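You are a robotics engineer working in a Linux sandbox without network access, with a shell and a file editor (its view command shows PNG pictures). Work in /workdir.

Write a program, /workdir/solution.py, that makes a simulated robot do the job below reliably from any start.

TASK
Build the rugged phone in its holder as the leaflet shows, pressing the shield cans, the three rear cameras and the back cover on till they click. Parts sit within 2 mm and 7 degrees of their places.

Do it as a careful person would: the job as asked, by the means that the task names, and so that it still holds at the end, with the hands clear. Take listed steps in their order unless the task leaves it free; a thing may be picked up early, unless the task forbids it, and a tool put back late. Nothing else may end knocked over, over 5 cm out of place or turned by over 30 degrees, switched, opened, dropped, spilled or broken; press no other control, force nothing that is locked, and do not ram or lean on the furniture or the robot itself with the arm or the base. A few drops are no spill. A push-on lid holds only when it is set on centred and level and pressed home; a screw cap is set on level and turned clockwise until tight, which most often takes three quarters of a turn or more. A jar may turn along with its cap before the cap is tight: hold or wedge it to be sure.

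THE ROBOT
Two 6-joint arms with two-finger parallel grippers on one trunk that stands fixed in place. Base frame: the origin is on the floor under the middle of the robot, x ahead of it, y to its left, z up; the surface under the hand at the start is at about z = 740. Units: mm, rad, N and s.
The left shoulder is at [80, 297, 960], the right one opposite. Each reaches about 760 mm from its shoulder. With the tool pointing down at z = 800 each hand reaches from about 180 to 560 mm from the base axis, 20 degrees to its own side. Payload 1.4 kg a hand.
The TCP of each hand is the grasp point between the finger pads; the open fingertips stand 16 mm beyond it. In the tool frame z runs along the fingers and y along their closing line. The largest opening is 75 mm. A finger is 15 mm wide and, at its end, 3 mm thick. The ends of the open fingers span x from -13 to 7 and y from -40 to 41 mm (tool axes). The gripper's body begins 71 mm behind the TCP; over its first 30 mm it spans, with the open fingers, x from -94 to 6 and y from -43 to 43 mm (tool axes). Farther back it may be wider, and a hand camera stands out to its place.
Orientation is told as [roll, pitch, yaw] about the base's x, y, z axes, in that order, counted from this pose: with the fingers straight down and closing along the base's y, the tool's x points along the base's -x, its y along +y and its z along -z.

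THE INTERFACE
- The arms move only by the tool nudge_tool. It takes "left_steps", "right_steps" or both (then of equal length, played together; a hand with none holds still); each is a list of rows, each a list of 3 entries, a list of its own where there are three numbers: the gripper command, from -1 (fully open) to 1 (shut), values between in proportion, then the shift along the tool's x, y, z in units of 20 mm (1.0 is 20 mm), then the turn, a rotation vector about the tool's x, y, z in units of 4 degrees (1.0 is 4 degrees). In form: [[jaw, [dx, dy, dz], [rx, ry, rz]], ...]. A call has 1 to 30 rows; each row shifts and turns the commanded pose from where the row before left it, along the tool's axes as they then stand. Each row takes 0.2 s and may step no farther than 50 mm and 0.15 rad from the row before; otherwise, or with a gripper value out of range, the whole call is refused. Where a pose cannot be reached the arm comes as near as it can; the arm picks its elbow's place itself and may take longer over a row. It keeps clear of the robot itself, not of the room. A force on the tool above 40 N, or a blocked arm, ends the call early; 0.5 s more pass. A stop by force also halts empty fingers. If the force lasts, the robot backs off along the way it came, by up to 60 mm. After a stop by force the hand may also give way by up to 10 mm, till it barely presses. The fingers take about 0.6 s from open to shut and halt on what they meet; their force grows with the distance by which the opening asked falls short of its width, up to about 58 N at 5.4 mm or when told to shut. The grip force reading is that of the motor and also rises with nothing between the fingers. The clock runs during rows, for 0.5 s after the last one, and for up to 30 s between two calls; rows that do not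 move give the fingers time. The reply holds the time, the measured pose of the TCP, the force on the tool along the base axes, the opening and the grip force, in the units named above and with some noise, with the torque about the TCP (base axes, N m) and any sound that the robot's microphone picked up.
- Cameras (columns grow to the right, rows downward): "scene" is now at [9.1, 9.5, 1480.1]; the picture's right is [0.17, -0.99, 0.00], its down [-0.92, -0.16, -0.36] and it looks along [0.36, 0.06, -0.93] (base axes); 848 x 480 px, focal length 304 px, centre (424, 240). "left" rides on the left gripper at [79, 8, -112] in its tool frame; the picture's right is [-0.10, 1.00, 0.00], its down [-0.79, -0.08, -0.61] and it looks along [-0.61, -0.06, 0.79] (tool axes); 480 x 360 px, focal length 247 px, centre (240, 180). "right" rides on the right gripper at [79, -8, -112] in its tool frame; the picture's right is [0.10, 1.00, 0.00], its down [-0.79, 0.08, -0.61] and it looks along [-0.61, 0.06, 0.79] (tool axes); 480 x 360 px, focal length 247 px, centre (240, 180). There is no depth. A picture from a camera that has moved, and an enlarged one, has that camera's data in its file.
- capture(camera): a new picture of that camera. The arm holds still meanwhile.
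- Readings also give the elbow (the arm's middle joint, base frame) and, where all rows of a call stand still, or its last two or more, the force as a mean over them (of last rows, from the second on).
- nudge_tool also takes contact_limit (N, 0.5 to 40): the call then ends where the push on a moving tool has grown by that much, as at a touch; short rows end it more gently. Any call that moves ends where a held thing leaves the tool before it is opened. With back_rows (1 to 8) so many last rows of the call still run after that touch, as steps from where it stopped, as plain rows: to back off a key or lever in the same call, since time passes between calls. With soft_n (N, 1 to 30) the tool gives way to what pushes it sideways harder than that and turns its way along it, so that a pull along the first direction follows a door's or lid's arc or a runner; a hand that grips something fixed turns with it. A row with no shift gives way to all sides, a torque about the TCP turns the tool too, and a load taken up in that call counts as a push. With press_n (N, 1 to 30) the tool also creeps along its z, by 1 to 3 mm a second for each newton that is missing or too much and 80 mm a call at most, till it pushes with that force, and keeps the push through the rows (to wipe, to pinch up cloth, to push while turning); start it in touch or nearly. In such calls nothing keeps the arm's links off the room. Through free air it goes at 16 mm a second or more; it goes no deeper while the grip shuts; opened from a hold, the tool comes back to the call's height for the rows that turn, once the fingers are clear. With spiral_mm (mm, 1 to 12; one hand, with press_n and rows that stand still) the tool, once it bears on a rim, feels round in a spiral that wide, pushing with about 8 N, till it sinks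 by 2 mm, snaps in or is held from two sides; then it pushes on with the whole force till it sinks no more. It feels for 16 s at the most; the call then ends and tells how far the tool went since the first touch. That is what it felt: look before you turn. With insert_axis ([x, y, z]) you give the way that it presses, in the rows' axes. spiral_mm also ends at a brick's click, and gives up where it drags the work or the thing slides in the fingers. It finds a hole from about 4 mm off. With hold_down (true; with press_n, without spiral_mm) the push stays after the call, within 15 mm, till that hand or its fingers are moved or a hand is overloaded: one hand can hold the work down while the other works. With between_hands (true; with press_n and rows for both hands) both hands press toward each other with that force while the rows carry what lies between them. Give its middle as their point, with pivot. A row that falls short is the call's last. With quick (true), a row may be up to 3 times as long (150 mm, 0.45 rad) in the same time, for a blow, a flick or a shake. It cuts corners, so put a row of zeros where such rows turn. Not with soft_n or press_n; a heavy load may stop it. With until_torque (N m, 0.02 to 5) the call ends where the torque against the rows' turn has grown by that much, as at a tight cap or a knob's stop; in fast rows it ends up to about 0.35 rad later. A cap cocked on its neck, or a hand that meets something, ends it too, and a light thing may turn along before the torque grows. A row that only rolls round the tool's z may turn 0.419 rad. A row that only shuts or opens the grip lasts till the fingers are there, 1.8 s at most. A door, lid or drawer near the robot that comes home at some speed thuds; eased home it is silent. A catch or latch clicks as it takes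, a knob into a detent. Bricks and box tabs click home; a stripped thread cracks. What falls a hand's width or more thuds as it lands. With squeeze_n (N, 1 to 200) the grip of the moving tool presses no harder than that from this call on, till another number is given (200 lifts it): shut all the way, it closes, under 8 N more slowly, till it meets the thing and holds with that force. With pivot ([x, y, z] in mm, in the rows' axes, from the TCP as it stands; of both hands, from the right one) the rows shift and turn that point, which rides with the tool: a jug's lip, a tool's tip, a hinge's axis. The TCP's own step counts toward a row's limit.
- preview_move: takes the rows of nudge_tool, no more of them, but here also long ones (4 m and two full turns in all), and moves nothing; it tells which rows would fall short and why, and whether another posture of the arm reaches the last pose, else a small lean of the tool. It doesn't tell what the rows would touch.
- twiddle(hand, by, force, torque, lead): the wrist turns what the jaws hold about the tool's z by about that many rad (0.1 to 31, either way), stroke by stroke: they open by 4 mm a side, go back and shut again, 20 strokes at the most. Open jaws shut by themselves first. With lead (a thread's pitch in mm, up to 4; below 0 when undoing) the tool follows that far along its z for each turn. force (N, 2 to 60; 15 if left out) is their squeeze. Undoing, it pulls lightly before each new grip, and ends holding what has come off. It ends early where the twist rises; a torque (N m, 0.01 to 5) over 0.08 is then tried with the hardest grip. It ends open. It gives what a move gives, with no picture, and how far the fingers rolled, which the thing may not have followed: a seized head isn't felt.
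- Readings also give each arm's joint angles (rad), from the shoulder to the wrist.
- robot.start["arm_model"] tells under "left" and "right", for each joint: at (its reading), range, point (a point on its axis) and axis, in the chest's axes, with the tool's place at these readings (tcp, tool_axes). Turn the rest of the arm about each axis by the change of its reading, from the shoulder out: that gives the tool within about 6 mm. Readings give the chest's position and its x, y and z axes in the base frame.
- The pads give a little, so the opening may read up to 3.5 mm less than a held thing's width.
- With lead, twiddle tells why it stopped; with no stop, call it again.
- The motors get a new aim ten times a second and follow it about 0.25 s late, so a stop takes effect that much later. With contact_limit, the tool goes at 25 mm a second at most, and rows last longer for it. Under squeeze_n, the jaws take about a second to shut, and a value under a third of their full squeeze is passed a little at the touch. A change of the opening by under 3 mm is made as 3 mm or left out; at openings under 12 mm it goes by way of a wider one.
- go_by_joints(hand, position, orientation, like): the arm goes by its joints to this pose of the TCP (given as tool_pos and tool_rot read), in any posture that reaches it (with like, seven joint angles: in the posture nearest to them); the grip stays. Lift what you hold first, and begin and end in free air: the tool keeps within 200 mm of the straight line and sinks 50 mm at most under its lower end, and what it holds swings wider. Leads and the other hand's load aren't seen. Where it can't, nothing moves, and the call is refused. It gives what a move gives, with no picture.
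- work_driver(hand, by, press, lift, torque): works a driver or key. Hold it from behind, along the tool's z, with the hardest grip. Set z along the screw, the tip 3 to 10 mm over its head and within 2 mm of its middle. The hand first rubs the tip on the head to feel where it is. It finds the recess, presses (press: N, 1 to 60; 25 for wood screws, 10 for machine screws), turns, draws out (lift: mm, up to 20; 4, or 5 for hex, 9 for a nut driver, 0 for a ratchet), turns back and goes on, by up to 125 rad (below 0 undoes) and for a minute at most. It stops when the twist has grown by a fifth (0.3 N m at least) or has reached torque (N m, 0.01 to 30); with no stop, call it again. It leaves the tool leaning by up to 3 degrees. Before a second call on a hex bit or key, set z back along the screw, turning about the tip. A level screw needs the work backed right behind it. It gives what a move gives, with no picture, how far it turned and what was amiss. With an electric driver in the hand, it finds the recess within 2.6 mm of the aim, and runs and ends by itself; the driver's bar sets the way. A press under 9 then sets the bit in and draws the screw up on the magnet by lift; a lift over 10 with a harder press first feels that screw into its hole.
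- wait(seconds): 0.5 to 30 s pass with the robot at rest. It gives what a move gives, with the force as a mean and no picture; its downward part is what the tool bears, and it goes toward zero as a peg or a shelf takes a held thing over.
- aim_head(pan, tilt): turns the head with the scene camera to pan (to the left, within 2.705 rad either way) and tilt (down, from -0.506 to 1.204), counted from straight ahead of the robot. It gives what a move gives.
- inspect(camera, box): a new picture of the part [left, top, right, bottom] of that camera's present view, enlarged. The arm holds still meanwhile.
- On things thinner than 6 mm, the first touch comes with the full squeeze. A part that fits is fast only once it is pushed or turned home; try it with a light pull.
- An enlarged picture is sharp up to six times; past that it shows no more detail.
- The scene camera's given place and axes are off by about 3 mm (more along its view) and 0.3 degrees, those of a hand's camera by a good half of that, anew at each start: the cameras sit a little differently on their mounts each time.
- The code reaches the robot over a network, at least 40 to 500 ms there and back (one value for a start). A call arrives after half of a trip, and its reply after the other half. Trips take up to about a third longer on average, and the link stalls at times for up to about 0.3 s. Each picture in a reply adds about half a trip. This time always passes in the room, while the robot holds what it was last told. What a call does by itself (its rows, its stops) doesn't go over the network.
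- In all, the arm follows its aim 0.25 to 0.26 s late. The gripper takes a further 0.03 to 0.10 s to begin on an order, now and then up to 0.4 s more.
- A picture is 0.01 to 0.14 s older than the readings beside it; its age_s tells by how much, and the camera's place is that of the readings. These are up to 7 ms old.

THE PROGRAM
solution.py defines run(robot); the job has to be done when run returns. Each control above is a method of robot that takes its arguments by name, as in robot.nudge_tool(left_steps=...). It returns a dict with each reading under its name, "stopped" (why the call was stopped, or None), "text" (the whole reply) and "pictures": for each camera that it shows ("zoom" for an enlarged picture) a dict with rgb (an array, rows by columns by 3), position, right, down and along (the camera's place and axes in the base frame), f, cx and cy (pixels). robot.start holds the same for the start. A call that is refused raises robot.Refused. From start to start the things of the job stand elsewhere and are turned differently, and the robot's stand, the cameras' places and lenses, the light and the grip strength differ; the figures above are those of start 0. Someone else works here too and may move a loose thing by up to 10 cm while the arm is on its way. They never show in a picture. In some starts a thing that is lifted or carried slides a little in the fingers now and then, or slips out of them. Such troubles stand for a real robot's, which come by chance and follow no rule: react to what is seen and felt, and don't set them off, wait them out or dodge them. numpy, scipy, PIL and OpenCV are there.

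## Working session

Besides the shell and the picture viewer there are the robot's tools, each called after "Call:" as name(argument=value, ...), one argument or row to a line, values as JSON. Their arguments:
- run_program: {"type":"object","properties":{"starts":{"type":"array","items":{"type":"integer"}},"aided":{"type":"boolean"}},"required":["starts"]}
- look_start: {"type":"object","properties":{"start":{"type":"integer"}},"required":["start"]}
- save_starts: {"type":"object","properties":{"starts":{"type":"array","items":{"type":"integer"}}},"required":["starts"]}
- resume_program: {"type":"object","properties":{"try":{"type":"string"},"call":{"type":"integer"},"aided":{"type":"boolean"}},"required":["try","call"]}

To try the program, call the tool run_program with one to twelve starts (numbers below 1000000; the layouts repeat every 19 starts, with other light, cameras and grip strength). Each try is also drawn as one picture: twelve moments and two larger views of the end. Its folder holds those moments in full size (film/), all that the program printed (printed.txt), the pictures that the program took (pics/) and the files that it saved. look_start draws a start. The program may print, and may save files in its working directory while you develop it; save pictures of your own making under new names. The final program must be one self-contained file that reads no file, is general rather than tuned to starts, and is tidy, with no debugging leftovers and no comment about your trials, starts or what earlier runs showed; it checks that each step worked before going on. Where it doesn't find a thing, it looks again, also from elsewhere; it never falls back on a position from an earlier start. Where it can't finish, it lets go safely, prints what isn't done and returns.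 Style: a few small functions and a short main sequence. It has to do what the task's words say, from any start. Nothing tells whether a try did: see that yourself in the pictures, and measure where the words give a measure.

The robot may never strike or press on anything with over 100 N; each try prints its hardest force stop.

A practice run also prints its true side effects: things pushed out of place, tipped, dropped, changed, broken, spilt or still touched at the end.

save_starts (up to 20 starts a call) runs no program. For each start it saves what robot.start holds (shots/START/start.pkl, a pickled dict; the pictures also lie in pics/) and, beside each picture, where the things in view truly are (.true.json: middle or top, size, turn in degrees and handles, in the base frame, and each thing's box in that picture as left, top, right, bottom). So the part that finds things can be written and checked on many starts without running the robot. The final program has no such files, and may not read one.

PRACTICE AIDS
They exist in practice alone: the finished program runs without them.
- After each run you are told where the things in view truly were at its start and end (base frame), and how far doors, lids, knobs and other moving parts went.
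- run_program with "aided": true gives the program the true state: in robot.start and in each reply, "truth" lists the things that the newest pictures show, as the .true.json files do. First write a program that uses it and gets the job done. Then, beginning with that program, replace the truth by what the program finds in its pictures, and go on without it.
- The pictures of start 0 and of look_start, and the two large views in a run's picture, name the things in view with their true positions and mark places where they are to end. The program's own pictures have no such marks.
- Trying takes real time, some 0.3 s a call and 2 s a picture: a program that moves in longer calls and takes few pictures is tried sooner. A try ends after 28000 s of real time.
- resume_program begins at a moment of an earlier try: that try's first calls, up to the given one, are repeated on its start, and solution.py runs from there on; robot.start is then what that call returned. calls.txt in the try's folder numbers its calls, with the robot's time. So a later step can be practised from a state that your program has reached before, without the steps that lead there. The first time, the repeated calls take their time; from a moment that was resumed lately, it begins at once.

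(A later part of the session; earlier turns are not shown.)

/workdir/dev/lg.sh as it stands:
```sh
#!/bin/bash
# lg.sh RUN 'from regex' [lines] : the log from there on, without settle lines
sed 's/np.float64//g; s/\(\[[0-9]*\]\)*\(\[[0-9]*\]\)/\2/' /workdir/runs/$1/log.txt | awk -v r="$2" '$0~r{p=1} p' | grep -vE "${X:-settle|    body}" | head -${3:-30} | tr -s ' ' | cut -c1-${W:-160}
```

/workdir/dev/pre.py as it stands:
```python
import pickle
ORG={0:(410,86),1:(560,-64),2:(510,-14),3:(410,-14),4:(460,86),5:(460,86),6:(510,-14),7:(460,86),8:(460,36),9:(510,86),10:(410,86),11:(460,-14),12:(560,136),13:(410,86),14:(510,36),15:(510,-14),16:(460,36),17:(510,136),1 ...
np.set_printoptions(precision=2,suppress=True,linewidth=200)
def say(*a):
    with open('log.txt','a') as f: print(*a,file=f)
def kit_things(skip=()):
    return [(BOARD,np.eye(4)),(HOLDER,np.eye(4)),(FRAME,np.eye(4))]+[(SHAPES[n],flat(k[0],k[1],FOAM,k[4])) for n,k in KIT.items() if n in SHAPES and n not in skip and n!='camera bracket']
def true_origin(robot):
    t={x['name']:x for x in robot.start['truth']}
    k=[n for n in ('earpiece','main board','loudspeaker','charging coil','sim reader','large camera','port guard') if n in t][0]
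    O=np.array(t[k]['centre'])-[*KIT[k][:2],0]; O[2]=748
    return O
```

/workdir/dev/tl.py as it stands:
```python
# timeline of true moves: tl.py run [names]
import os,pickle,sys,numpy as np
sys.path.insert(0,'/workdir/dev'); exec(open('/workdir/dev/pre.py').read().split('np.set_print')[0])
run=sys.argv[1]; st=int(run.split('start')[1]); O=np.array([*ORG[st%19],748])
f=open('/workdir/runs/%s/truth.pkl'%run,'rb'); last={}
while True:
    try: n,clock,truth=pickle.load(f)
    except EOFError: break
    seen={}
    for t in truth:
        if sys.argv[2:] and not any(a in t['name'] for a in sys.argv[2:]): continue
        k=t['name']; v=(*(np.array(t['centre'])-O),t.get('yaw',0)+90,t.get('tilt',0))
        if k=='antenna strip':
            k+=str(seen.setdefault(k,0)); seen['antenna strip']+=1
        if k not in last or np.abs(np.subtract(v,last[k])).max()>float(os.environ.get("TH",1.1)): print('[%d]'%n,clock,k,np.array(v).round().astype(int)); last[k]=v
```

Call:
run_program(
  starts=[184,185,186,187,188,189,190,191,192,193,194,195],
  aided=true,
)

```text
start 184: the program ran to its end; ended at 1615 s after 1145 calls; force stops 0; side effects: none; picture: runs/080_start184/film.png
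truly, at the start (base frame, mm): earpiece middle [453.0, 311.0, 759.0], turned 0.0 degrees; selfie camera middle [453.0, 361.0, 759.0], turned -90.0 degrees; headphone socket middle [453.0, 408.0, 759.0], turned -90.0 degrees; loudspeaker middle [453.0, -169.0, 759.0], turned -90.0 degrees; vibration motor middle [453.0, -229.0, 759.0], turned -90.0 degrees; sim reader middle [388.0, -169.0, 759.0], turned 0.0 degrees; antenna strip middle [398.0, -229.0, 759.0], turned -90.0 degrees; antenna strip middle [353.0, -229.0, 759.0], turned -90.0 degrees; main board middle [413.0, 246.0, 758.0], turned -90.0 degrees; camera bracket middle [220.0, 344.0, 751.0], turned 178.0 degrees; charge port board middle [283.0, -169.0, 758.0], turned -90.0 degrees; port guard middle [283.0, -229.0, 759.0], turned -90.0 degrees; flat battery middle [423.0, -82.0, 760.0], turned -90.0 degrees; charging coil middle [288.0, -84.0, 758.0], turned -90.0 degrees; long shield can middle [383.0, 311.0, 758.0], turned -90.0 degrees; short shield can middle [383.0, 361.0, 758.0], turned 0.0 degrees
truly, at the end (base frame, mm): rugged back cover middle [410.0, 86.0, 775.0], turned -90.0 degrees; phone job board middle [348.0, 86.0, 752.0], turned -90.0 degrees; rugged phone frame middle [410.0, 86.0, 767.0], turned -90.0 degrees
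Trying the camera bracket again: stopped in row 29 (left hand): the arm was blocked (arm near the robot's body); the commanded pose is now the measured one.

start 185: the program ran to its end; ended at 1596 s after 895 calls; force stops 0; side effects: none; picture: runs/080_start185/film.png
truly, at the start (base frame, mm): earpiece middle [553.0, 261.0, 759.0], turned 0.0 degrees; selfie camera middle [553.0, 311.0, 759.0], turned -90.0 degrees; headphone socket middle [553.0, 358.0, 759.0], turned -90.0 degrees; loudspeaker middle [553.0, -219.0, 759.0], turned -90.0 degrees; vibration motor middle [553.0, -279.0, 759.0], turned -90.0 degrees; sim reader middle [488.0, -219.0, 759.0], turned 0.0 degrees; antenna strip middle [498.0, -279.0, 759.0], turned -90.0 degrees; antenna strip middle [453.0, -279.0, 759.0], turned -90.0 degrees; main board middle [513.0, 196.0, 758.0], turned -90.0 degrees; camera bracket middle [464.0, 213.0, 756.0], turned 73.0 degrees; charge port board middle [383.0, -219.0, 758.0], turned -90.0 degrees; port guard middle [383.0, -279.0, 759.0], turned -90.0 degrees; flat battery middle [523.0, -132.0, 760.0], turned -90.0 degrees; charging coil middle [388.0, -134.0, 758.0], turned -90.0 degrees; long shield can middle [483.0, 261.0, 758.0], turned -90.0 degrees; short shield can middle [483.0, 311.0, 758.0], turned 0.0 degrees
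truly, at the end (base frame, mm): rugged back cover middle [510.0, 36.0, 775.0], turned -90.0 degrees
Trying the headphone socket again: the headphone socket is not where it was.

start 186: the program ran to its end; ended at 1394 s after 764 calls; force stops 0; side effects: none; picture: runs/080_start186/film.png
truly, at the start (base frame, mm): earpiece middle [553.0, 211.0, 759.0], turned 0.0 degrees; selfie camera middle [553.0, 261.0, 759.0], turned -90.0 degrees; headphone socket middle [553.0, 308.0, 759.0], turned -90.0 degrees; loudspeaker middle [553.0, -269.0, 759.0], turned -90.0 degrees; vibration motor middle [553.0, -329.0, 759.0], turned -90.0 degrees; sim reader middle [488.0, -269.0, 759.0], turned 0.0 degrees; antenna strip middle [498.0, -329.0, 759.0], turned -90.0 degrees; antenna strip middle [453.0, -329.0, 759.0], turned -90.0 degrees; main board middle [513.0, 146.0, 758.0], turned -90.0 degrees; camera bracket middle [349.0, 281.0, 751.0], turned 136.0 degrees; charge port board middle [383.0, -269.0, 758.0], turned -90.0 degrees; port guard middle [383.0, -329.0, 759.0], turned -90.0 degrees; flat battery middle [523.0, -182.0, 760.0], turned -90.0 degrees; charging coil middle [388.0, -184.0, 758.0], turned -90.0 degrees; long shield can middle [483.0, 211.0, 758.0], turned -90.0 degrees; short shield can middle [483.0, 261.0, 758.0], turned 0.0 degrees
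truly, at the end (base frame, mm): earpiece middle [510.0, 59.0, 767.0], turned -90.0 degrees; selfie camera middle [536.0, 59.0, 767.0], turned -90.0 degrees; headphone socket middle [484.0, 59.0, 767.0], turned -90.0 degrees; loudspeaker middle [489.0, -71.0, 767.0], turned -90.0 degrees; vibration motor middle [515.0, -71.0, 767.0], turned -97.0 degrees; antenna strip middle [543.0, -1.0, 767.0], turned -90.0 degrees; antenna strip middle [477.0, -49.0, 767.0], turned -90.0 degrees; main board middle [510.0, 33.0, 768.0], turned -90.0 degrees; camera bracket middle [509.0, 32.0, 771.0], turned -90.0 degrees; charge port board middle [510.0, -89.0, 768.0], turned -90.0 degrees; port guard middle [510.0, -89.0, 770.0], turned -91.0 degrees; flat battery middle [510.0, -23.0, 767.0], turned -90.0 degrees; charging coil middle [510.0, -25.0, 773.0], turned -90.0 degrees; large camera middle [487.0, 39.0, 772.0], turned -91.0 degrees; medium camera middle [511.0, 39.0, 772.0], turned -92.0 degrees; small camera middle [532.0, 39.0, 772.0], turned -90.0 degrees

start 187: the program ran to its end; ended at 1806 s after 991 calls; force stops 0; side effects: none; picture: runs/080_start187/film.png
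truly, at the start (base frame, mm): earpiece middle [503.0, 261.0, 759.0], turned 0.0 degrees; selfie camera middle [503.0, 311.0, 759.0], turned -90.0 degrees; headphone socket middle [503.0, 358.0, 759.0], turned -90.0 degrees; loudspeaker middle [503.0, -219.0, 759.0], turned -90.0 degrees; vibration motor middle [503.0, -279.0, 759.0], turned -90.0 degrees; sim reader middle [438.0, -219.0, 759.0], turned 0.0 degrees; antenna strip middle [448.0, -279.0, 759.0], turned -90.0 degrees; antenna strip middle [403.0, -279.0, 759.0], turned -90.0 degrees; main board middle [463.0, 196.0, 758.0], turned -90.0 degrees; camera bracket middle [284.0, 375.0, 751.0], turned 47.0 degrees; charge port board middle [333.0, -219.0, 758.0], turned -90.0 degrees; port guard middle [333.0, -279.0, 759.0], turned -90.0 degrees; flat battery middle [473.0, -132.0, 760.0], turned -90.0 degrees; charging coil middle [338.0, -134.0, 758.0], turned -90.0 degrees; long shield can middle [433.0, 261.0, 758.0], turned -90.0 degrees; large camera middle [363.0, 261.0, 760.0], turned -90.0 degrees
truly, at the end (base frame, mm): rugged back cover middle [460.0, 35.0, 775.0], turned -90.0 degrees
Trying the charging coil again: the fingers do not get round the charging coil.

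start 188: the program ran to its end; ended at 1879 s after 1023 calls; force stops 0; side effects: none; picture: runs/080_start188/film.png
truly, at the start (base frame, mm): earpiece middle [553.0, 361.0, 759.0], turned 0.0 degrees; selfie camera middle [553.0, 411.0, 759.0], turned -90.0 degrees; headphone socket middle [553.0, 458.0, 759.0], turned -90.0 degrees; loudspeaker middle [553.0, -119.0, 759.0], turned -90.0 degrees; vibration motor middle [553.0, -179.0, 759.0], turned -90.0 degrees; sim reader middle [488.0, -119.0, 759.0], turned 0.0 degrees; antenna strip middle [498.0, -179.0, 759.0], turned -90.0 degrees; antenna strip middle [453.0, -179.0, 759.0], turned -90.0 degrees; main board middle [513.0, 296.0, 758.0], turned -90.0 degrees; camera bracket middle [331.0, 339.0, 751.0], turned 135.0 degrees; charge port board middle [383.0, -119.0, 758.0], turned -90.0 degrees; port guard middle [383.0, -179.0, 759.0], turned -90.0 degrees; flat battery middle [523.0, -32.0, 760.0], turned -90.0 degrees; charging coil middle [388.0, -34.0, 758.0], turned -90.0 degrees; long shield can middle [483.0, 361.0, 758.0], turned -90.0 degrees; short shield can middle [483.0, 411.0, 758.0], turned 0.0 degrees
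truly, at the end (base frame, mm): rugged back cover middle [510.0, 135.0, 775.0], turned -90.0 degrees; phone job board middle [448.0, 136.0, 752.0], turned -90.0 degrees; rugged phone frame middle [510.0, 135.0, 767.0], turned -90.0 degrees
Trying the charging coil again: the fingers do not get round the charging coil.

start 189: the program ran to its end; ended at 1481 s after 867 calls; force stops 0; side effects: none; picture: runs/080_start189/film.png
truly, at the start (base frame, mm): earpiece middle [553.0, 311.0, 759.0], turned 0.0 degrees; selfie camera middle [553.0, 361.0, 759.0], turned -90.0 degrees; headphone socket middle [553.0, 408.0, 759.0], turned -90.0 degrees; loudspeaker middle [553.0, -169.0, 759.0], turned -90.0 degrees; vibration motor middle [553.0, -229.0, 759.0], turned -90.0 degrees; sim reader middle [488.0, -169.0, 759.0], turned 0.0 degrees; antenna strip middle [498.0, -229.0, 759.0], turned -90.0 degrees; antenna strip middle [453.0, -229.0, 759.0], turned -90.0 degrees; main board middle [513.0, 246.0, 758.0], turned -90.0 degrees; camera bracket middle [328.0, 305.0, 751.0], turned -129.0 degrees; charge port board middle [383.0, -169.0, 758.0], turned -90.0 degrees; port guard middle [383.0, -229.0, 759.0], turned -90.0 degrees; flat battery middle [523.0, -82.0, 760.0], turned -90.0 degrees; charging coil middle [388.0, -84.0, 758.0], turned -90.0 degrees; long shield can middle [483.0, 311.0, 758.0], turned -90.0 degrees; short shield can middle [483.0, 361.0, 758.0], turned 0.0 degrees
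truly, at the end (base frame, mm): rugged back cover middle [510.0, 86.0, 775.0], turned -90.0 degrees; phone job board middle [448.0, 86.0, 752.0], turned -90.0 degrees
Trying the port guard again: the port guard lies amiss.

start 190: the program ran to its end; ended at 1614 s after 1158 calls; force stops 0; side effects: none; picture: runs/080_start190/film.png
truly, at the start (base frame, mm): earpiece middle [453.0, 311.0, 759.0], turned 0.0 degrees; selfie camera middle [453.0, 361.0, 759.0], turned -90.0 degrees; headphone socket middle [453.0, 408.0, 759.0], turned -90.0 degrees; loudspeaker middle [453.0, -169.0, 759.0], turned -90.0 degrees; vibration motor middle [453.0, -229.0, 759.0], turned -90.0 degrees; sim reader middle [388.0, -169.0, 759.0], turned 0.0 degrees; antenna strip middle [398.0, -229.0, 759.0], turned -90.0 degrees; antenna strip middle [353.0, -229.0, 759.0], turned -90.0 degrees; main board middle [413.0, 246.0, 758.0], turned -90.0 degrees; camera bracket middle [216.0, 283.0, 751.0], turned -20.0 degrees; charge port board middle [283.0, -169.0, 758.0], turned -90.0 degrees; port guard middle [283.0, -229.0, 759.0], turned -90.0 degrees; flat battery middle [423.0, -82.0, 760.0], turned -90.0 degrees; charging coil middle [288.0, -84.0, 758.0], turned -90.0 degrees; long shield can middle [383.0, 311.0, 758.0], turned -90.0 degrees; short shield can middle [383.0, 361.0, 758.0], turned 0.0 degrees
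truly, at the end (base frame, mm): earpiece middle [410.0, 159.0, 767.0], turned -89.0 degrees; selfie camera middle [436.0, 160.0, 767.0], turned -88.0 degrees; headphone socket middle [384.0, 159.0, 767.0], turned -92.0 degrees; loudspeaker middle [389.0, 29.0, 767.0], turned -90.0 degrees; vibration motor middle [415.0, 29.0, 767.0], turned -90.0 degrees; sim reader middle [436.0, 29.0, 766.0], turned -90.0 degrees; antenna strip middle [398.0, -229.0, 759.0], turned -90.0 degrees; antenna strip middle [353.0, -229.0, 759.0], turned -90.0 degrees; main board middle [410.0, 133.0, 768.0], turned -90.0 degrees; camera bracket middle [410.0, 133.0, 771.0], turned -90.0 degrees; charge port board middle [290.0, -184.0, 751.0], turned 113.0 degrees; port guard middle [283.0, -229.0, 759.0], turned -90.0 degrees; flat battery middle [423.0, -82.0, 760.0], turned -90.0 degrees; charging coil middle [288.0, -84.0, 758.0], turned -90.0 degrees; large camera middle [387.0, 139.0, 772.0], turned -90.0 degrees; medium camera middle [411.0, 139.0, 772.0], turned -90.0 degrees
Trying the charge port board again: stopped in row 7 (right hand): the held thing left the tool; the commanded pose is now the measured one.
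Stopped because the charge port board is not to be found. Not fitted: charge port board, port guard, far antenna strip, near antenna strip, battery, charging coil, back cover.

start 191: the program ran to its end; ended at 2218 s after 1039 calls; force stops 0; side effects: none; picture: runs/080_start191/film.png
truly, at the start (base frame, mm): earpiece middle [603.0, 161.0, 759.0], turned 0.0 degrees; selfie camera middle [603.0, 211.0, 759.0], turned -90.0 degrees; headphone socket middle [603.0, 258.0, 759.0], turned -90.0 degrees; loudspeaker middle [603.0, -319.0, 759.0], turned -90.0 degrees; vibration motor middle [603.0, -379.0, 759.0], turned -90.0 degrees; sim reader middle [538.0, -319.0, 759.0], turned 0.0 degrees; antenna strip middle [548.0, -379.0, 759.0], turned -90.0 degrees; antenna strip middle [503.0, -379.0, 759.0], turned -90.0 degrees; main board middle [563.0, 96.0, 758.0], turned -90.0 degrees; camera bracket middle [406.0, 291.0, 749.0], turned 93.0 degrees; charge port board middle [433.0, -319.0, 758.0], turned -90.0 degrees; port guard middle [433.0, -379.0, 759.0], turned -90.0 degrees; flat battery middle [573.0, -232.0, 760.0], turned -90.0 degrees; charging coil middle [438.0, -234.0, 758.0], turned -90.0 degrees; long shield can middle [533.0, 161.0, 758.0], turned -90.0 degrees; short shield can middle [533.0, 211.0, 758.0], turned 0.0 degrees
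truly, at the end (base frame, mm): earpiece middle [561.0, 10.0, 767.0], turned -90.0 degrees; selfie camera middle [587.0, 10.0, 767.0], turned -90.0 degrees; headphone socket middle [535.0, 10.0, 767.0], turned -90.0 degrees; loudspeaker middle [540.0, -120.0, 767.0], turned -90.0 degrees; vibration motor middle [566.0, -120.0, 767.0], turned -86.0 degrees; sim reader middle [587.0, -120.0, 766.0], turned -90.0 degrees; antenna strip middle [594.0, -50.0, 767.0], turned -90.0 degrees; antenna strip middle [528.0, -98.0, 767.0], turned -90.0 degrees; main board middle [561.0, -16.0, 768.0], turned -90.0 degrees; camera bracket middle [561.0, -16.0, 771.0], turned -90.0 degrees; charge port board middle [561.0, -138.0, 768.0], turned -90.0 degrees; port guard middle [560.0, -137.0, 770.0], turned -90.0 degrees; flat battery middle [561.0, -72.0, 767.0], turned -90.0 degrees; charging coil middle [561.0, -73.0, 773.0], turned -90.0 degrees; large camera middle [538.0, -10.0, 772.0], turned -90.0 degrees; medium camera middle [562.0, -10.0, 772.0], turned -90.0 degrees
Trying the charge port board again: the charge port board does not seat.

start 192: the program ran to its end; ended at 1743 s after 845 calls; force stops 0; side effects: none; picture: runs/080_start192/film.png
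truly, at the start (base frame, mm): earpiece middle [553.0, 211.0, 759.0], turned 0.0 degrees; selfie camera middle [553.0, 261.0, 759.0], turned -90.0 degrees; headphone socket middle [553.0, 308.0, 759.0], turned -90.0 degrees; loudspeaker middle [553.0, -269.0, 759.0], turned -90.0 degrees; vibration motor middle [553.0, -329.0, 759.0], turned -90.0 degrees; sim reader middle [488.0, -269.0, 759.0], turned 0.0 degrees; antenna strip middle [498.0, -329.0, 759.0], turned -90.0 degrees; antenna strip middle [453.0, -329.0, 759.0], turned -90.0 degrees; main board middle [513.0, 146.0, 758.0], turned -90.0 degrees; camera bracket middle [354.0, 327.0, 751.0], turned 157.0 degrees; charge port board middle [383.0, -269.0, 758.0], turned -90.0 degrees; port guard middle [383.0, -329.0, 759.0], turned -90.0 degrees; flat battery middle [523.0, -182.0, 760.0], turned -90.0 degrees; charging coil middle [388.0, -184.0, 758.0], turned -90.0 degrees; long shield can middle [483.0, 211.0, 758.0], turned -90.0 degrees; short shield can middle [483.0, 261.0, 758.0], turned 0.0 degrees
truly, at the end (base frame, mm): earpiece middle [510.0, 59.0, 767.0], turned -90.0 degrees; selfie camera middle [536.0, 60.0, 767.0], turned -90.0 degrees; headphone socket middle [484.0, 59.0, 767.0], turned -90.0 degrees; loudspeaker middle [489.0, -71.0, 767.0], turned -90.0 degrees; vibration motor middle [515.0, -71.0, 767.0], turned -90.0 degrees; antenna strip middle [542.0, -1.0, 767.0], turned -90.0 degrees; antenna strip middle [477.0, -48.0, 767.0], turned -89.0 degrees; main board middle [510.0, 33.0, 768.0], turned -90.0 degrees; camera bracket middle [510.0, 33.0, 771.0], turned -90.0 degrees; charge port board middle [510.0, -88.0, 768.0], turned -90.0 degrees; port guard middle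 [510.0, -89.0, 770.0], turned -90.0 degrees; flat battery middle [510.0, -23.0, 767.0], turned -90.0 degrees; charging coil middle [510.0, -25.0, 773.0], turned -90.0 degrees; large camera middle [487.0, 39.0, 772.0], turned -90.0 degrees; medium camera middle [511.0, 39.0, 772.0], turned -91.0 degrees; small camera middle [533.0, 39.0, 772.0], turned -91.0 degrees

start 193: the program ran to its end; ended at 1531 s after 923 calls; force stops 0; side effects: none; picture: runs/080_start193/film.png
truly, at the start (base frame, mm): earpiece middle [453.0, 211.0, 759.0], turned 0.0 degrees; selfie camera middle [453.0, 261.0, 759.0], turned -90.0 degrees; headphone socket middle [453.0, 308.0, 759.0], turned -90.0 degrees; loudspeaker middle [453.0, -269.0, 759.0], turned -90.0 degrees; vibration motor middle [453.0, -329.0, 759.0], turned -90.0 degrees; sim reader middle [388.0, -269.0, 759.0], turned 0.0 degrees; antenna strip middle [398.0, -329.0, 759.0], turned -90.0 degrees; antenna strip middle [353.0, -329.0, 759.0], turned -90.0 degrees; main board middle [413.0, 146.0, 758.0], turned -90.0 degrees; camera bracket middle [239.0, 233.0, 751.0], turned 78.0 degrees; charge port board middle [283.0, -269.0, 758.0], turned -90.0 degrees; port guard middle [283.0, -329.0, 759.0], turned -90.0 degrees; flat battery middle [423.0, -182.0, 760.0], turned -90.0 degrees; charging coil middle [288.0, -184.0, 758.0], turned -90.0 degrees; long shield can middle [383.0, 211.0, 758.0], turned -90.0 degrees; short shield can middle [383.0, 261.0, 758.0], turned 0.0 degrees
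truly, at the end (base frame, mm): earpiece middle [410.0, 59.0, 767.0], turned -89.0 degrees; selfie camera middle [436.0, 59.0, 767.0], turned -90.0 degrees; headphone socket middle [384.0, 59.0, 767.0], turned -90.0 degrees; loudspeaker middle [389.0, -71.0, 767.0], turned -90.0 degrees; vibration motor middle [415.0, -71.0, 767.0], turned -88.0 degrees; sim reader middle [436.0, -71.0, 766.0], turned -89.0 degrees; antenna strip middle [442.0, -1.0, 767.0], turned -89.0 degrees; antenna strip middle [377.0, -49.0, 767.0], turned -89.0 degrees; main board middle [410.0, 33.0, 768.0], turned -90.0 degrees; camera bracket middle [409.0, 33.0, 771.0], turned -90.0 degrees; charge port board middle [410.0, -89.0, 768.0], turned -90.0 degrees; port guard middle [409.0, -88.0, 770.0], turned -90.0 degrees; flat battery middle [410.0, -23.0, 767.0], turned -90.0 degrees; charging coil middle [410.0, -25.0, 773.0], turned -90.0 degrees; large camera middle [387.0, 40.0, 772.0], turned -89.0 degrees; medium camera middle [411.0, 40.0, 772.0], turned -90.0 degrees
Trying the port guard again: the port guard lies amiss.

start 194: the program ran to its end; ended at 1538 s after 897 calls; force stops 0; side effects: none; picture: runs/080_start194/film.png
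truly, at the start (base frame, mm): earpiece middle [503.0, 311.0, 759.0], turned 0.0 degrees; selfie camera middle [503.0, 361.0, 759.0], turned -90.0 degrees; headphone socket middle [503.0, 408.0, 759.0], turned -90.0 degrees; loudspeaker middle [503.0, -169.0, 759.0], turned -90.0 degrees; vibration motor middle [503.0, -229.0, 759.0], turned -90.0 degrees; sim reader middle [438.0, -169.0, 759.0], turned 0.0 degrees; antenna strip middle [448.0, -229.0, 759.0], turned -90.0 degrees; antenna strip middle [403.0, -229.0, 759.0], turned -90.0 degrees; main board middle [463.0, 246.0, 758.0], turned -90.0 degrees; camera bracket middle [379.0, 231.0, 753.0], turned 175.0 degrees; charge port board middle [333.0, -169.0, 758.0], turned -90.0 degrees; port guard middle [333.0, -229.0, 759.0], turned -90.0 degrees; flat battery middle [473.0, -82.0, 760.0], turned -90.0 degrees; charging coil middle [338.0, -84.0, 758.0], turned -90.0 degrees; long shield can middle [433.0, 311.0, 758.0], turned -90.0 degrees; short shield can middle [433.0, 361.0, 758.0], turned 0.0 degrees
truly, at the end (base frame, mm): rugged back cover middle [460.0, 86.0, 775.0], turned -90.0 degrees; phone job board middle [398.0, 86.0, 752.0], turned -90.0 degrees; rugged phone frame middle [460.0, 86.0, 767.0], turned -90.0 degrees

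start 195: the program ran to its end; ended at 1439 s after 1040 calls; force stops 0; side effects: none; picture: runs/080_start195/film.png
truly, at the start (base frame, mm): earpiece middle [503.0, 311.0, 759.0], turned 0.0 degrees; selfie camera middle [503.0, 361.0, 759.0], turned -90.0 degrees; headphone socket middle [503.0, 408.0, 759.0], turned -90.0 degrees; loudspeaker middle [503.0, -169.0, 759.0], turned -90.0 degrees; sim reader middle [438.0, -169.0, 759.0], turned 0.0 degrees; antenna strip middle [403.0, -229.0, 759.0], turned -90.0 degrees; main board middle [463.0, 246.0, 758.0], turned -90.0 degrees; camera bracket middle [438.0, 424.0, 751.0], turned -64.0 degrees; charge port board middle [333.0, -169.0, 758.0], turned -90.0 degrees; port guard middle [333.0, -229.0, 759.0], turned -90.0 degrees; flat battery middle [473.0, -82.0, 760.0], turned -90.0 degrees; charging coil middle [338.0, -84.0, 758.0], turned -90.0 degrees; long shield can middle [433.0, 311.0, 758.0], turned -90.0 degrees; short shield can middle [433.0, 361.0, 758.0], turned 0.0 degrees; large camera middle [363.0, 311.0, 760.0], turned -90.0 degrees; medium camera middle [363.0, 361.0, 760.0], turned -90.0 degrees
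truly, at the end (base frame, mm): rugged back cover middle [460.0, 86.0, 775.0], turned -90.0 degrees; phone job board middle [398.0, 86.0, 752.0], turned -90.0 degrees; rugged phone frame middle [460.0, 86.0, 767.0], turned -90.0 degrees
```

```bash
cd /workdir && python3 dev/fin.py 080 | sed "s/'[a-z ]* unseen',\? \?//g"; grep -c "FAILED review" runs/080_*/log.txt; dev/lg.sh 080_start190 'DONE sim' 80
```

```text
080_start184 []
080_start185 ['headphone socket@215/215 [0. 0. 0.] yaw 0 tilt 180', ]
080_start186 ['rugged back cover@57/166 [-142.    0.  -15.] yaw 0 tilt 0']
080_start187 []
080_start188 ['rugged back cover@130/241 [-153.   42.  -15.] yaw 153 tilt 0']
080_start189 []
080_start190 ['charge port board@292/292 [-120. -196.  -17.] yaw -157 tilt 145', 'port guard@292/292 [-127. -241.  -11.] yaw 0 tilt 0', 'antenna strip+ unseen', 'antenna strip- unseen', 'flat battery@292/292 [  13. -160.   -7.] yaw 0 tilt 0', 'charging coil@292/292 [-122. -160.  -15.] yaw 0 tilt 0', ]
080_start191 []
080_start192 ['small camera@71/184 [-119.5  268.   -12. ] yaw 0 tilt 0', 'rugged back cover@84/184 [-142.    0.  -15.] yaw 0 tilt 0']
080_start193 []
080_start194 ['small camera@33/184 [-119.5  268.   -12. ] yaw 0 tilt 0', ]
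080_start195 ['rugged back cover@146/189 [-160.  -22.  -15.] yaw -13 tilt 0']
runs/080_start184/log.txt:0
runs/080_start185/log.txt:0
runs/080_start186/log.txt:0
runs/080_start187/log.txt:0
runs/080_start188/log.txt:0
runs/080_start189/log.txt:0
runs/080_start190/log.txt:0
runs/080_start191/log.txt:0
runs/080_start192/log.txt:0
runs/080_start193/log.txt:0
runs/080_start194/log.txt:0
runs/080_start195/log.txt:0
DONE sim reader 816
charge port board right 90 10 cost 0.67 [22 8] clock 853.0
[96] see [0.96] 0.89 [-0.11 -0.05 -0. ] [0.1 0.1 0.1] ev 0.45
[98] see [0.94] 0.82 [0.17 0.02 0. ] [0.1 0.1 0. ] ev 0.43
 gripped 45.3 of 46 in hand [-0.13 -0.16 -0.3 ] [ 0.03 -0.13 -0.05]
STOP stopped in row 7 (right hand): the held thing left the tool; the commanded pose is now the measured one [-1.5 -1.2 -0.7] 15.4 stopped in row 7 (right hand)
FAILED charge port board stopped in row 7 (right hand): the held thing left the tool; the commanded pose is now the measured one [('left', 47.0), ('right', 0.0)
 released [0. 0. 0.] [-0.04 -0.01 -0. ] -0.1
[107] examined charge port board [0.17 0.05 0.2 0.06] [-124.4 -267.12 8.97] -0.0 lean 22.4 evidence -0.09 
 not found: None
[108] search charge port board [-127.14 -255.52 0. ] 0.692 [-119.45 -269.36 0. ] -156
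[129] examined charge port board [0.41 0.02 0.37 0.03] [-119.22 -269.32 1.67] 23.3 lean 15.2 evidence 0.05 
 not found: [-127.14 -255.52 0. ]
[130] search charge port board [-150 -260 0] 0.706 [-120. -269.23 0. ] -156
[151] examined charge port board [0.47 0.05 0.45 0.05] [-119.37 -269.98 3.99] 23.4 lean 34.3 evidence 0.06 
 not found: [-150 -260 0]
[152] search charge port board [ 0 -260 0] 0.3 [-117.69 -269.23 0. ] 24
[173] examined charge port board [0.47 0.04 0.43 0.06] [-119.5 -269.99 4.05] 23.4 lean 34.4 evidence 0.08 
 not found: [ 0 -260 0]
[174] search charge port board [-150 -90 0] 0.271 [-264.62 -181.54 0. ] -90
 not found: [-150 -90 0]
[175] search charge port board [ 0 -90 0] 0.316 [ -16.92 -166.92 0. ] -90
[184] examined charge port board [0.36 0.05 0.36 0.06] [ -12.31 -173.41 13.81] 85.3 lean 11.9 evidence -0.66 
 not found: [ 0 -90 0]
[185] search charge port board [-150 90 0] 0.298 [-171.54 130. 0. ] 174
[194] examined charge port board [0.15 0.01 0.13 0.01] [-154.65 137.61 6.61] 0.1 lean 4.8 evidence -0.4 
 not found: [-150 90 0]
[195] search charge port board [ 0 90 0] 0.117 [ 17.69 106.15 0. ] -180
 not found: [ 0 90 0]
[196] search charge port board [-150 260 0] 0.321 [-222.31 276.92 0. ] 90
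[205] examined charge port board [0.28 0.07 0.28 0.06] [-233.05 266.28 4.34] 89.4 lean 13.1 evidence -0.47 
 not found: [-150 260 0]
[206] search charge port board [ 0 260 0] 0.135 [ 6.15 176.15 0. ] -180
 not found: [ 0 260 0]
[207] search charge port board [-127.14 -255.52 0. ] 0.711 [-120.99 -270.13 0. ] -156
[228] examined charge port board [0.47 0.05 0.45 0.06] [-119.37 -269.99 3.98] 23.4 lean 34.4 evidence 0.05 
 not found: [-127.14 -255.52 0. ]
[229] search charge port board [-150 -260 0] 0.721 [-120. -269.23 0. ] -156
[250] examined charge port board [0.47 0.03 0.44 0.05] [-119.38 -269.99 3.99] 23.3 lean 34.3 evidence 0.06 
 not found: [-150 -260 0]
[251] search charge port board [ 0 -260 0] 0.344 [-118.46 -268.46 0. ] 18
[260] examined charge port board [0.24 0.05 0.22 0.05] [-120.1 -268.63 5.35] 18.4 lean 24.6 evidence 0.02 
 not found: [ 0 -260 0]
[261] search charge port board [-150 -90 0] 0.258 [-264.62 -177.69 0. ] -90
 not found: [-150 -90 0]
[262] search charge port board [ 0 -90 0] 0.318 [ -15.38 -167.69 0. ] -96
[271] examined charge port board [0.07 0.14 0.05 0.09] [ -23.58 -167.47 14.99] -7.9 lean 19.5 evidence -0.7 
 not found: [ 0 -90 0]
[272] search charge port board [-150 90 0] 0.291 [-173.85 130. 0. ] 174
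[281] examined charge port board [0.23 0.05 0.22 0.05] [-178.86 134.22 10.97] -5.7 lean 32.1 evidence -0.45 
 not found: [-150 90 0]
[282] search charge port board [ 0 90 0] 0.124 [ 28.46 106.15 0. ] -180
 not found: [ 0 90 0]
[283] search charge port board [-150 260 0] 0.319 [-222.31 249.23 0. ] 90
[292] examined charge port board [0.47 0. 0.54 0.03] [-219.57 245.83 -1.75] 90.2 lean 5.4 evidence -0.36 
 not found: [-150 260 0]
[293] search charge port board [ 0 260 0] 0.135 [ 6.15 176.15 0. ] -180
 not found: [ 0 260 0]
GAVE UP the charge port board is not to be found
```

```bash
cd /workdir && python3 dev/tl.py 080_start190 "charge port board"; cat dev/show.py | head -30; cat dev/pic.py | head -30
```

```text
[0] None charge port board [-127 -255   10    0    0]
[98] None charge port board [-120 -270    3  203  145]
# usage: show.py run n1 n2 ... : draws the located part in the saved views
import os
exec(open('/workdir/dev/lib.py').read())
def loadloc(run,n):
    d=pickle.load(open(glob.glob('/workdir/runs/%s/loc%03d.pkl'%(run if '_' in run else run+'*',int(n)))[0],'rb')); vs=[]
    for v in d['views']:
        w=View(dict(rgb=cv2.imdecode(v['jpg'],1),f=v['f'],cx=v['centre'][0]+.5,cy=v['centre'][1]+.5),v['T'],v.get('enlarged',v['f']>300)); w.free=cv2.imdecode(v['free'],0); vs.append(w)
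    d['views']=vs; return d
if __name__=='__main__':
    ims=[]; a=sys.argv[2:]; wide='-w' in a; plain='-p' in a; env='-e' in a
    for n in [x for x in a if x[0]!='-']:
        d=loadloc(sys.argv[1],n)
        for v in d['views'] if wide else d['views'][-1:]:
            es=[] if plain else [Edges(v,[(SHAPES[d['name'][0]],d['T'])],d['others'])]+([Edges(v,d['others'],[(SHAPES[d['name'][0]],d['T'])])] if env else [])
            im=draw(v,es,s=float(os.environ.get('S',560))/v.rgb.shape[1]); cv2.putText(im,'%s %s %.2f'%(n,d['name'][0],d.get('share',0)),(5,18),0,.6,(0,255,255),2); ims.append(im)
    sheet(ims,min(len(ims),2 if len(ims)<5 else 3),'/workdir/v/a.png')
# pic.py RUN call... : the pictures that the given calls took
import sys,glob,cv2,numpy as np,os
run='/workdir/runs/'+sys.argv[1]
calls=[l.split() for l in open(run+'/calls.txt')]
shots=[int(c[0]) for c in calls if c[-1] in('capture','inspect')]
fs=[f for f in sorted(glob.glob(run+'/pics/*.png'),key=lambda f:int(os.path.basename(f).split('_')[0])) if not os.path.basename(f).startswith('000')]
fs=fs[-len(shots):]
ims=[]
for n in sys.argv[2:]:
    im=cv2.resize(cv2.imread(fs[shots.index(int(n))]),(640,480),interpolation=cv2.INTER_CUBIC); cv2.putText(im,n,(5,18),0,.6,(0,255,255),2); ims.append(im)
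ims+=[0*ims[0]]*(len(ims)%2)
cv2.imwrite('/workdir/v/a.png',np.vstack([np.hstack(ims[k:k+2]) for k in range(0,len(ims),2)]))
```

```bash
cd /workdir && S=640 python3 dev/show.py 080_start190 129 151 -p -w; dev/lg.sh 080_start185 'headphone socket' 30 | head -40; python3 dev/tl.py 080_start185 "headphone socket"
```

```text
headphone socket left 270 5 cost 1.03 [22 12] clock 226.4
[38] see [0.76] 0.87 [ 0.01 -0.35 -0. ] [ 0. 0. -0.2] ev 0.45
[39] see [0.76] 0.89 [ 0.17 0.11 -0. ] [ 0. -0. 0.1] ev 0.32
STOP stopped in row 2 (left hand): the held thing left the tool; the commanded pose is now the measured one [-2.6 -0.8 1.6] 0.0 stopped in row 2 (left hand): th
 crept [-2.17 4.18 9.5 ]
[40] see [0.74] 0.1 [-0.12 -1.26 0. ] [0. 0. 0.2] ev -0.55
FAILED headphone socket the headphone socket is not where it was [('left', 37.0), ('right', 75.1)] False
[49] examined headphone socket [0.26 0.37 0.26 0.37] [ 40.01 321.51 7.36] -89.5 lean 3.3 evidence -0.59 
 not found: None
[50] search headphone socket [ 43.18 321.76 0. ] 0.778 [ 77.02 307.91 0. ] -60
[71] examined headphone socket [0.5 0.26 0.5 0.26] [ 75.49 307.85 -0.18] -57.4 lean 1.3 evidence 0.3 
[72] level [ 75.36 307.77 -0.03] -57.5
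AGAIN headphone socket [101.36 233.77 -15.43] [ 0.1 0. -57.5]
headphone socket left 90 20 cost 1.53 [22 12] ('via', array([-60., 180., 0.]), (165.0)) clock 303.3
[73] see [0.95] 0.47 [-0.19 -0.12 0. ] [ 0.1 -0. 0.1] ev 0.33
[74] see [0.96] 0.58 [0.1 0.48 0. ] [-0. 0. 0.1] ev 0.32
 gripped 13.8 of 15 in hand [ 0.13 -0.17 -0.6 ] [ 0.22 0.14 -0.2 ]
[75] in hand 0.42 [ 0.6 -0. -0.01] [ 0. 0.6 -0. ] 
[76] in hand 0.44 [ 0.59 -0. -0.01] [ 0. 0.6 -0. ] 
 down 0 rim 0.0 1.7 [0.82] [ 1.82 0.59 -0.18] [ 0.1 -0.2 0.1] F [-0.7 0.1 1.2] width 13.8
 released [0. 0. 0.] [-0.2 0.1 0.1] 0.0
[77] see [0.87] 0.64 [-0. 0.17 0.03] [-2.8 0.1 -0.1] ev 0.26
 left [1.82 0.76 0.03] [-2.8 0.1 -0. ]
AGAIN headphone socket [-35.95 105.74 -15.37] [ -0.7 -4. 164.9]
headphone socket left 270 10 cost 0.23 [22 12] clock 365.4
[78] see [0.95] 0.59 [ 0.17 -0.04 0. ] [ 0. 0. -0.] ev 0.35
[79] see [0.95] 0.57 [0.07 0. 0. ] [0. 0. 0.1] ev 0.33
[80] see [0.94] 0.58 [-0.07 -0.05 0. ] [ 0. 0. -0.1] ev 0.33
 gripped 13.8 of 15 in hand [-0.52 1.75 0.19] [ 0.1 0.07 -0.24]
[81] in hand 0.24 [ 0.21 -0. 0. ] [ 0. 0.2 -0. ] 
[0] None headphone socket [ 43 322  11   0   0]
[39] None headphone socket [ 76 308   3 -57 180]
[74] None headphone socket [-61 182  10 165 179]
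[75] None headphone socket [-62 179   3 165 180]
[80] None headphone socket [-28  74  26   0 177]
[81] None headphone socket [-26  73  19   0 178]
[82] None headphone socket [-26  73  19   0 180]
```

View /workdir/v/a.png

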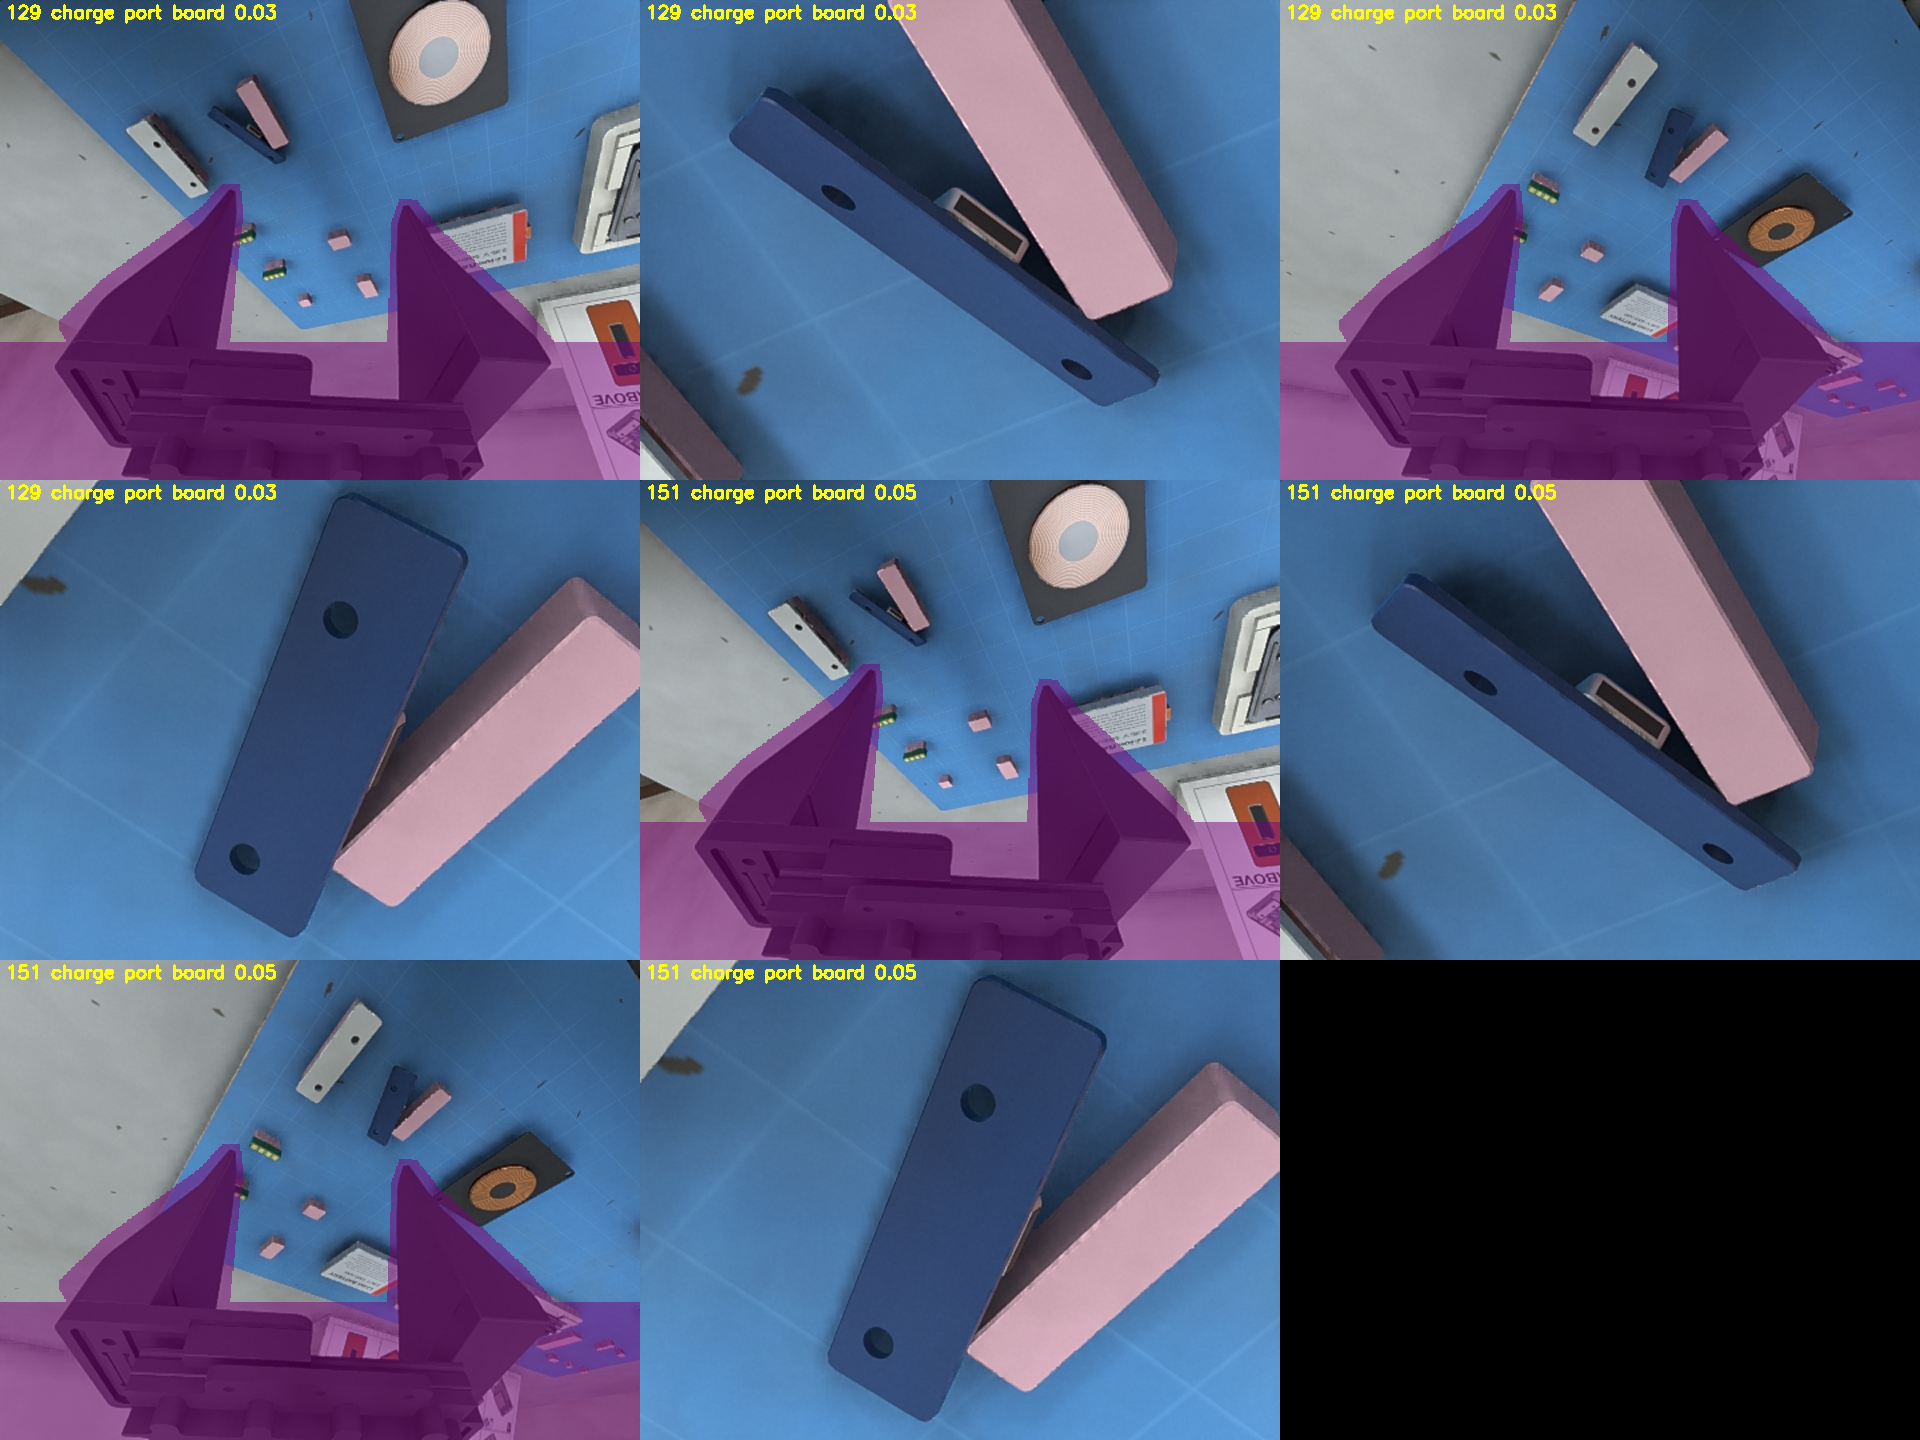

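```bash
cd /workdir && X=zzzz dev/lg.sh 080_start185 'headphone socket' 16; head -3 runs/080_start185/calls.txt; awk '$2>240 && $2<275' runs/080_start185/calls.txt; ls runs/080_start185 | grep -v loc; cat dev/hooks.py; S=640 python3 dev/show.py 080_start185 39 40 71 74 -p
```

```text
headphone socket left 270 5 cost 1.03 [22 12] clock 226.4
[38] see [0.76] 0.87 [ 0.01 -0.35 -0. ] [ 0. 0. -0.2] ev 0.45
 settle 0 [-0.34 1.62 13.93]
 settle 1 [ 0.24 -0.92 0.43]
[39] see [0.76] 0.89 [ 0.17 0.11 -0. ] [ 0. -0. 0.1] ev 0.32
 settle 0 [ 0.68 -0.88 0.47]
STOP stopped in row 2 (left hand): the held thing left the tool; the commanded pose is now the measured one [-2.6 -0.8 1.6] 0.0 stopped in row 2 (left hand): th
 crept [-2.17 4.18 9.5 ]
[40] see [0.74] 0.1 [-0.12 -1.26 0. ] [0. 0. 0.2] ev -0.55
FAILED headphone socket the headphone socket is not where it was [('left', 37.0), ('right', 75.1)] False
[49] examined headphone socket [0.26 0.37 0.26 0.37] [ 40.01 321.51 7.36] -89.5 lean 3.3 evidence -0.59 
 not found: None
[50] search headphone socket [ 43.18 321.76 0. ] 0.778 [ 77.02 307.91 0. ] -60
[71] examined headphone socket [0.5 0.26 0.5 0.26] [ 75.49 307.85 -0.18] -57.4 lean 1.3 evidence 0.3 
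[72] level [ 75.36 307.77 -0.03] -57.5
AGAIN headphone socket [101.36 233.77 -15.43] [ 0.1 0. -57.5]
1 0.8 s go_by_joints
2 1.5 s go_by_joints
3 1.6 s capture
147 241.8 s nudge_tool
148 241.9 s capture
149 242.1 s inspect
150 244.2 s nudge_tool
151 245.0 s go_by_joints
152 249.2 s nudge_tool
153 250.3 s nudge_tool
154 250.3 s capture
155 250.5 s inspect
156 252.8 s nudge_tool
157 253.5 s go_by_joints
158 260.2 s nudge_tool
159 263.6 s nudge_tool
160 263.6 s capture
161 263.8 s inspect
162 264.8 s go_by_joints
163 271.3 s nudge_tool
164 273.5 s nudge_tool
165 273.5 s capture
166 273.7 s inspect
calls.txt
film
film.png
log.txt
pics
printed.txt
solution.py
truth.pkl
import time
T0=time.time()
def draw(view,edges,s=2,reach=3):
    im=cv2.resize(view.rgb.astype(np.uint8)[...,::-1],None,fx=s,fy=s,interpolation=cv2.INTER_CUBIC)
    m=cv2.resize(view.free,im.shape[1::-1],interpolation=cv2.INTER_NEAREST)==0
    im[m]=im[m]//2+np.array([60,0,60],np.uint8)
    for e in edges:
        if not len(e.points): continue
        f,st=peaks(e.responses(reach),np.zeros(len(e.points)),1.0)
        for p,ok in zip(view.pixels(e.points),(st>.35)&(abs(f)<1.2)):
            cv2.circle(im,tuple(np.rint(((p+.5)*s-.5)*16).astype(int)),16,(0,255,0) if ok else (0,0,255),-1,cv2.LINE_AA,4)
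    return im
_locate=locate; COUNT=[0]
def locate(solids,guess,views,others,spread,reach=0,axes=np.eye(4)):
    T,share=_locate(solids,guess,views,others,spread,reach,axes)
    if reach: return T,share
    COUNT[0]+=1
    name=[n for n in SHAPES if SHAPES[n] is solids]
    pickle.dump(dict(name=name,guess=guess,T=T,share=share,spread=spread,reach=reach,axes=axes,others=[(np.asarray(s,np.float32),t) for s,t in others],views=[dict(jpg=cv2.imencode('.png',v.rgb.astype(np.uint8))[1],f=v.f,centre=v.centre,enlarged=v.enlarged,free=cv2.imencode('.png',v.free)[1],T=v.T) for v in views]),open('loc%03d.pkl'%COUNT[0],'wb'))
    with open('log.txt','a') as f: f.write('[%d]'%COUNT[0])
    return T,share
def brief(T):
    s=step_of(T); return '%s %s'%(s[:3],np.degrees(s[3:]).round(1))
_search=search
def search(solids,view,known,*a):
    COUNT[0]+=1; v=view
    pickle.dump(dict(name=[n for n in SHAPES if SHAPES[n] is solids],args=a,others=[(np.asarray(s,np.float32),t) for s,t in known],views=[dict(jpg=cv2.imencode('.png',v.rgb.astype(np.uint8))[1],f=v.f,centre=v.centre,enlarged=True,free=cv2.imencode('.png',v.free)[1],T=v.T)]),open('loc%03d.pkl'%COUNT[0],'wb'))
    with open('log.txt','a') as f: f.write('[%d]'%COUNT[0])
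    return _search(solids,view,known,*a)
def resumed(robot,start,upto,extra={}):
    """A bench at a later moment: the parts before upto lie in the phone."""
    first=pickle.load(open('/workdir/shots/%d/start.pkl'%(start%19),'rb'))
    now=dict(robot.start); now['arm_model']=first['arm_model']; pics={}
    for side in ('left','right'):
        pics[side]=robot.capture(camera=side)['pictures'][side]
    now['pictures']=pics
    now.update({k:v for k,v in robot.wait(seconds=0.5).items() if k!='pictures'}); robot.start=now
    bench=Bench(robot)
    for arm in bench.arms: arm.errors[9:12]=*ORG[start%19],748; arm.jaw=arm.width
    bench.where.pop('camera bracket')
    for name in list(PARTS)[:list(PARTS).index(upto) if upto else None]: bench.where[name]=bench.goal(name)
    bench.where.update(extra)
    return bench
_run=run
def run(robot):
    cap=robot.capture
    def capture(**k):
        r=cap(**k)
        if 'truth' in r:
            with open('truth.pkl','ab') as f: pickle.dump((COUNT[0],r['clock'] if 'clock' in r else None,r['truth']),f)
        return r
    try: robot.capture=capture
    except Exception as e: say('no hook',e)
    _run(robot)
def pack(v): return dict(jpg=cv2.imencode('.png',v.rgb.astype(np.uint8))[1],f=v.f,centre=v.centre,enlarged=v.enlarged,free=cv2.imencode('.png',v.free)[1],T=v.T)
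def dump_looks():
    _look=Arm.look
    def look(self,things,others=(),close=None):
        before=self.pose(); views=_look(self,things,others,close); COUNT[0]+=1
        pickle.dump(dict(name=['look'],before=before@self.mount,T=self.pose(),share=self.share[-1],mount=self.mount,things=[(np.asarray(s,np.float32),t) for s,t in things],others=[(np.asarray(s,np.float32),t) for s,t in others],views=[pack(v) for v in views]),open('loc%03d.pkl'%COUNT[0],'wb'))
        say('   look',COUNT[0],self.pose()[:3,3],'change',(self.pose()-before)[:3,3])
        return views
    Arm.look=look
def in_hand(bench,grip,views):
    T=grip.arm.pose()@grip.held; name=grip.name
    spread=(2,0.1,1 if name in FLAT else 0.1,0.3,2,3 if name in ROUND else 0.3)
    found,share=locate(SHAPES[name],T,views,bench.things(name),spread,0,grip.axes)
    pickle.dump((grip.axes,grip.hand,grip.held),open('ax%03d.pkl'%COUNT[0],'wb'))
    return '%.2f %s'%(share,brief(inv(T@grip.axes)@found@grip.axes))
```

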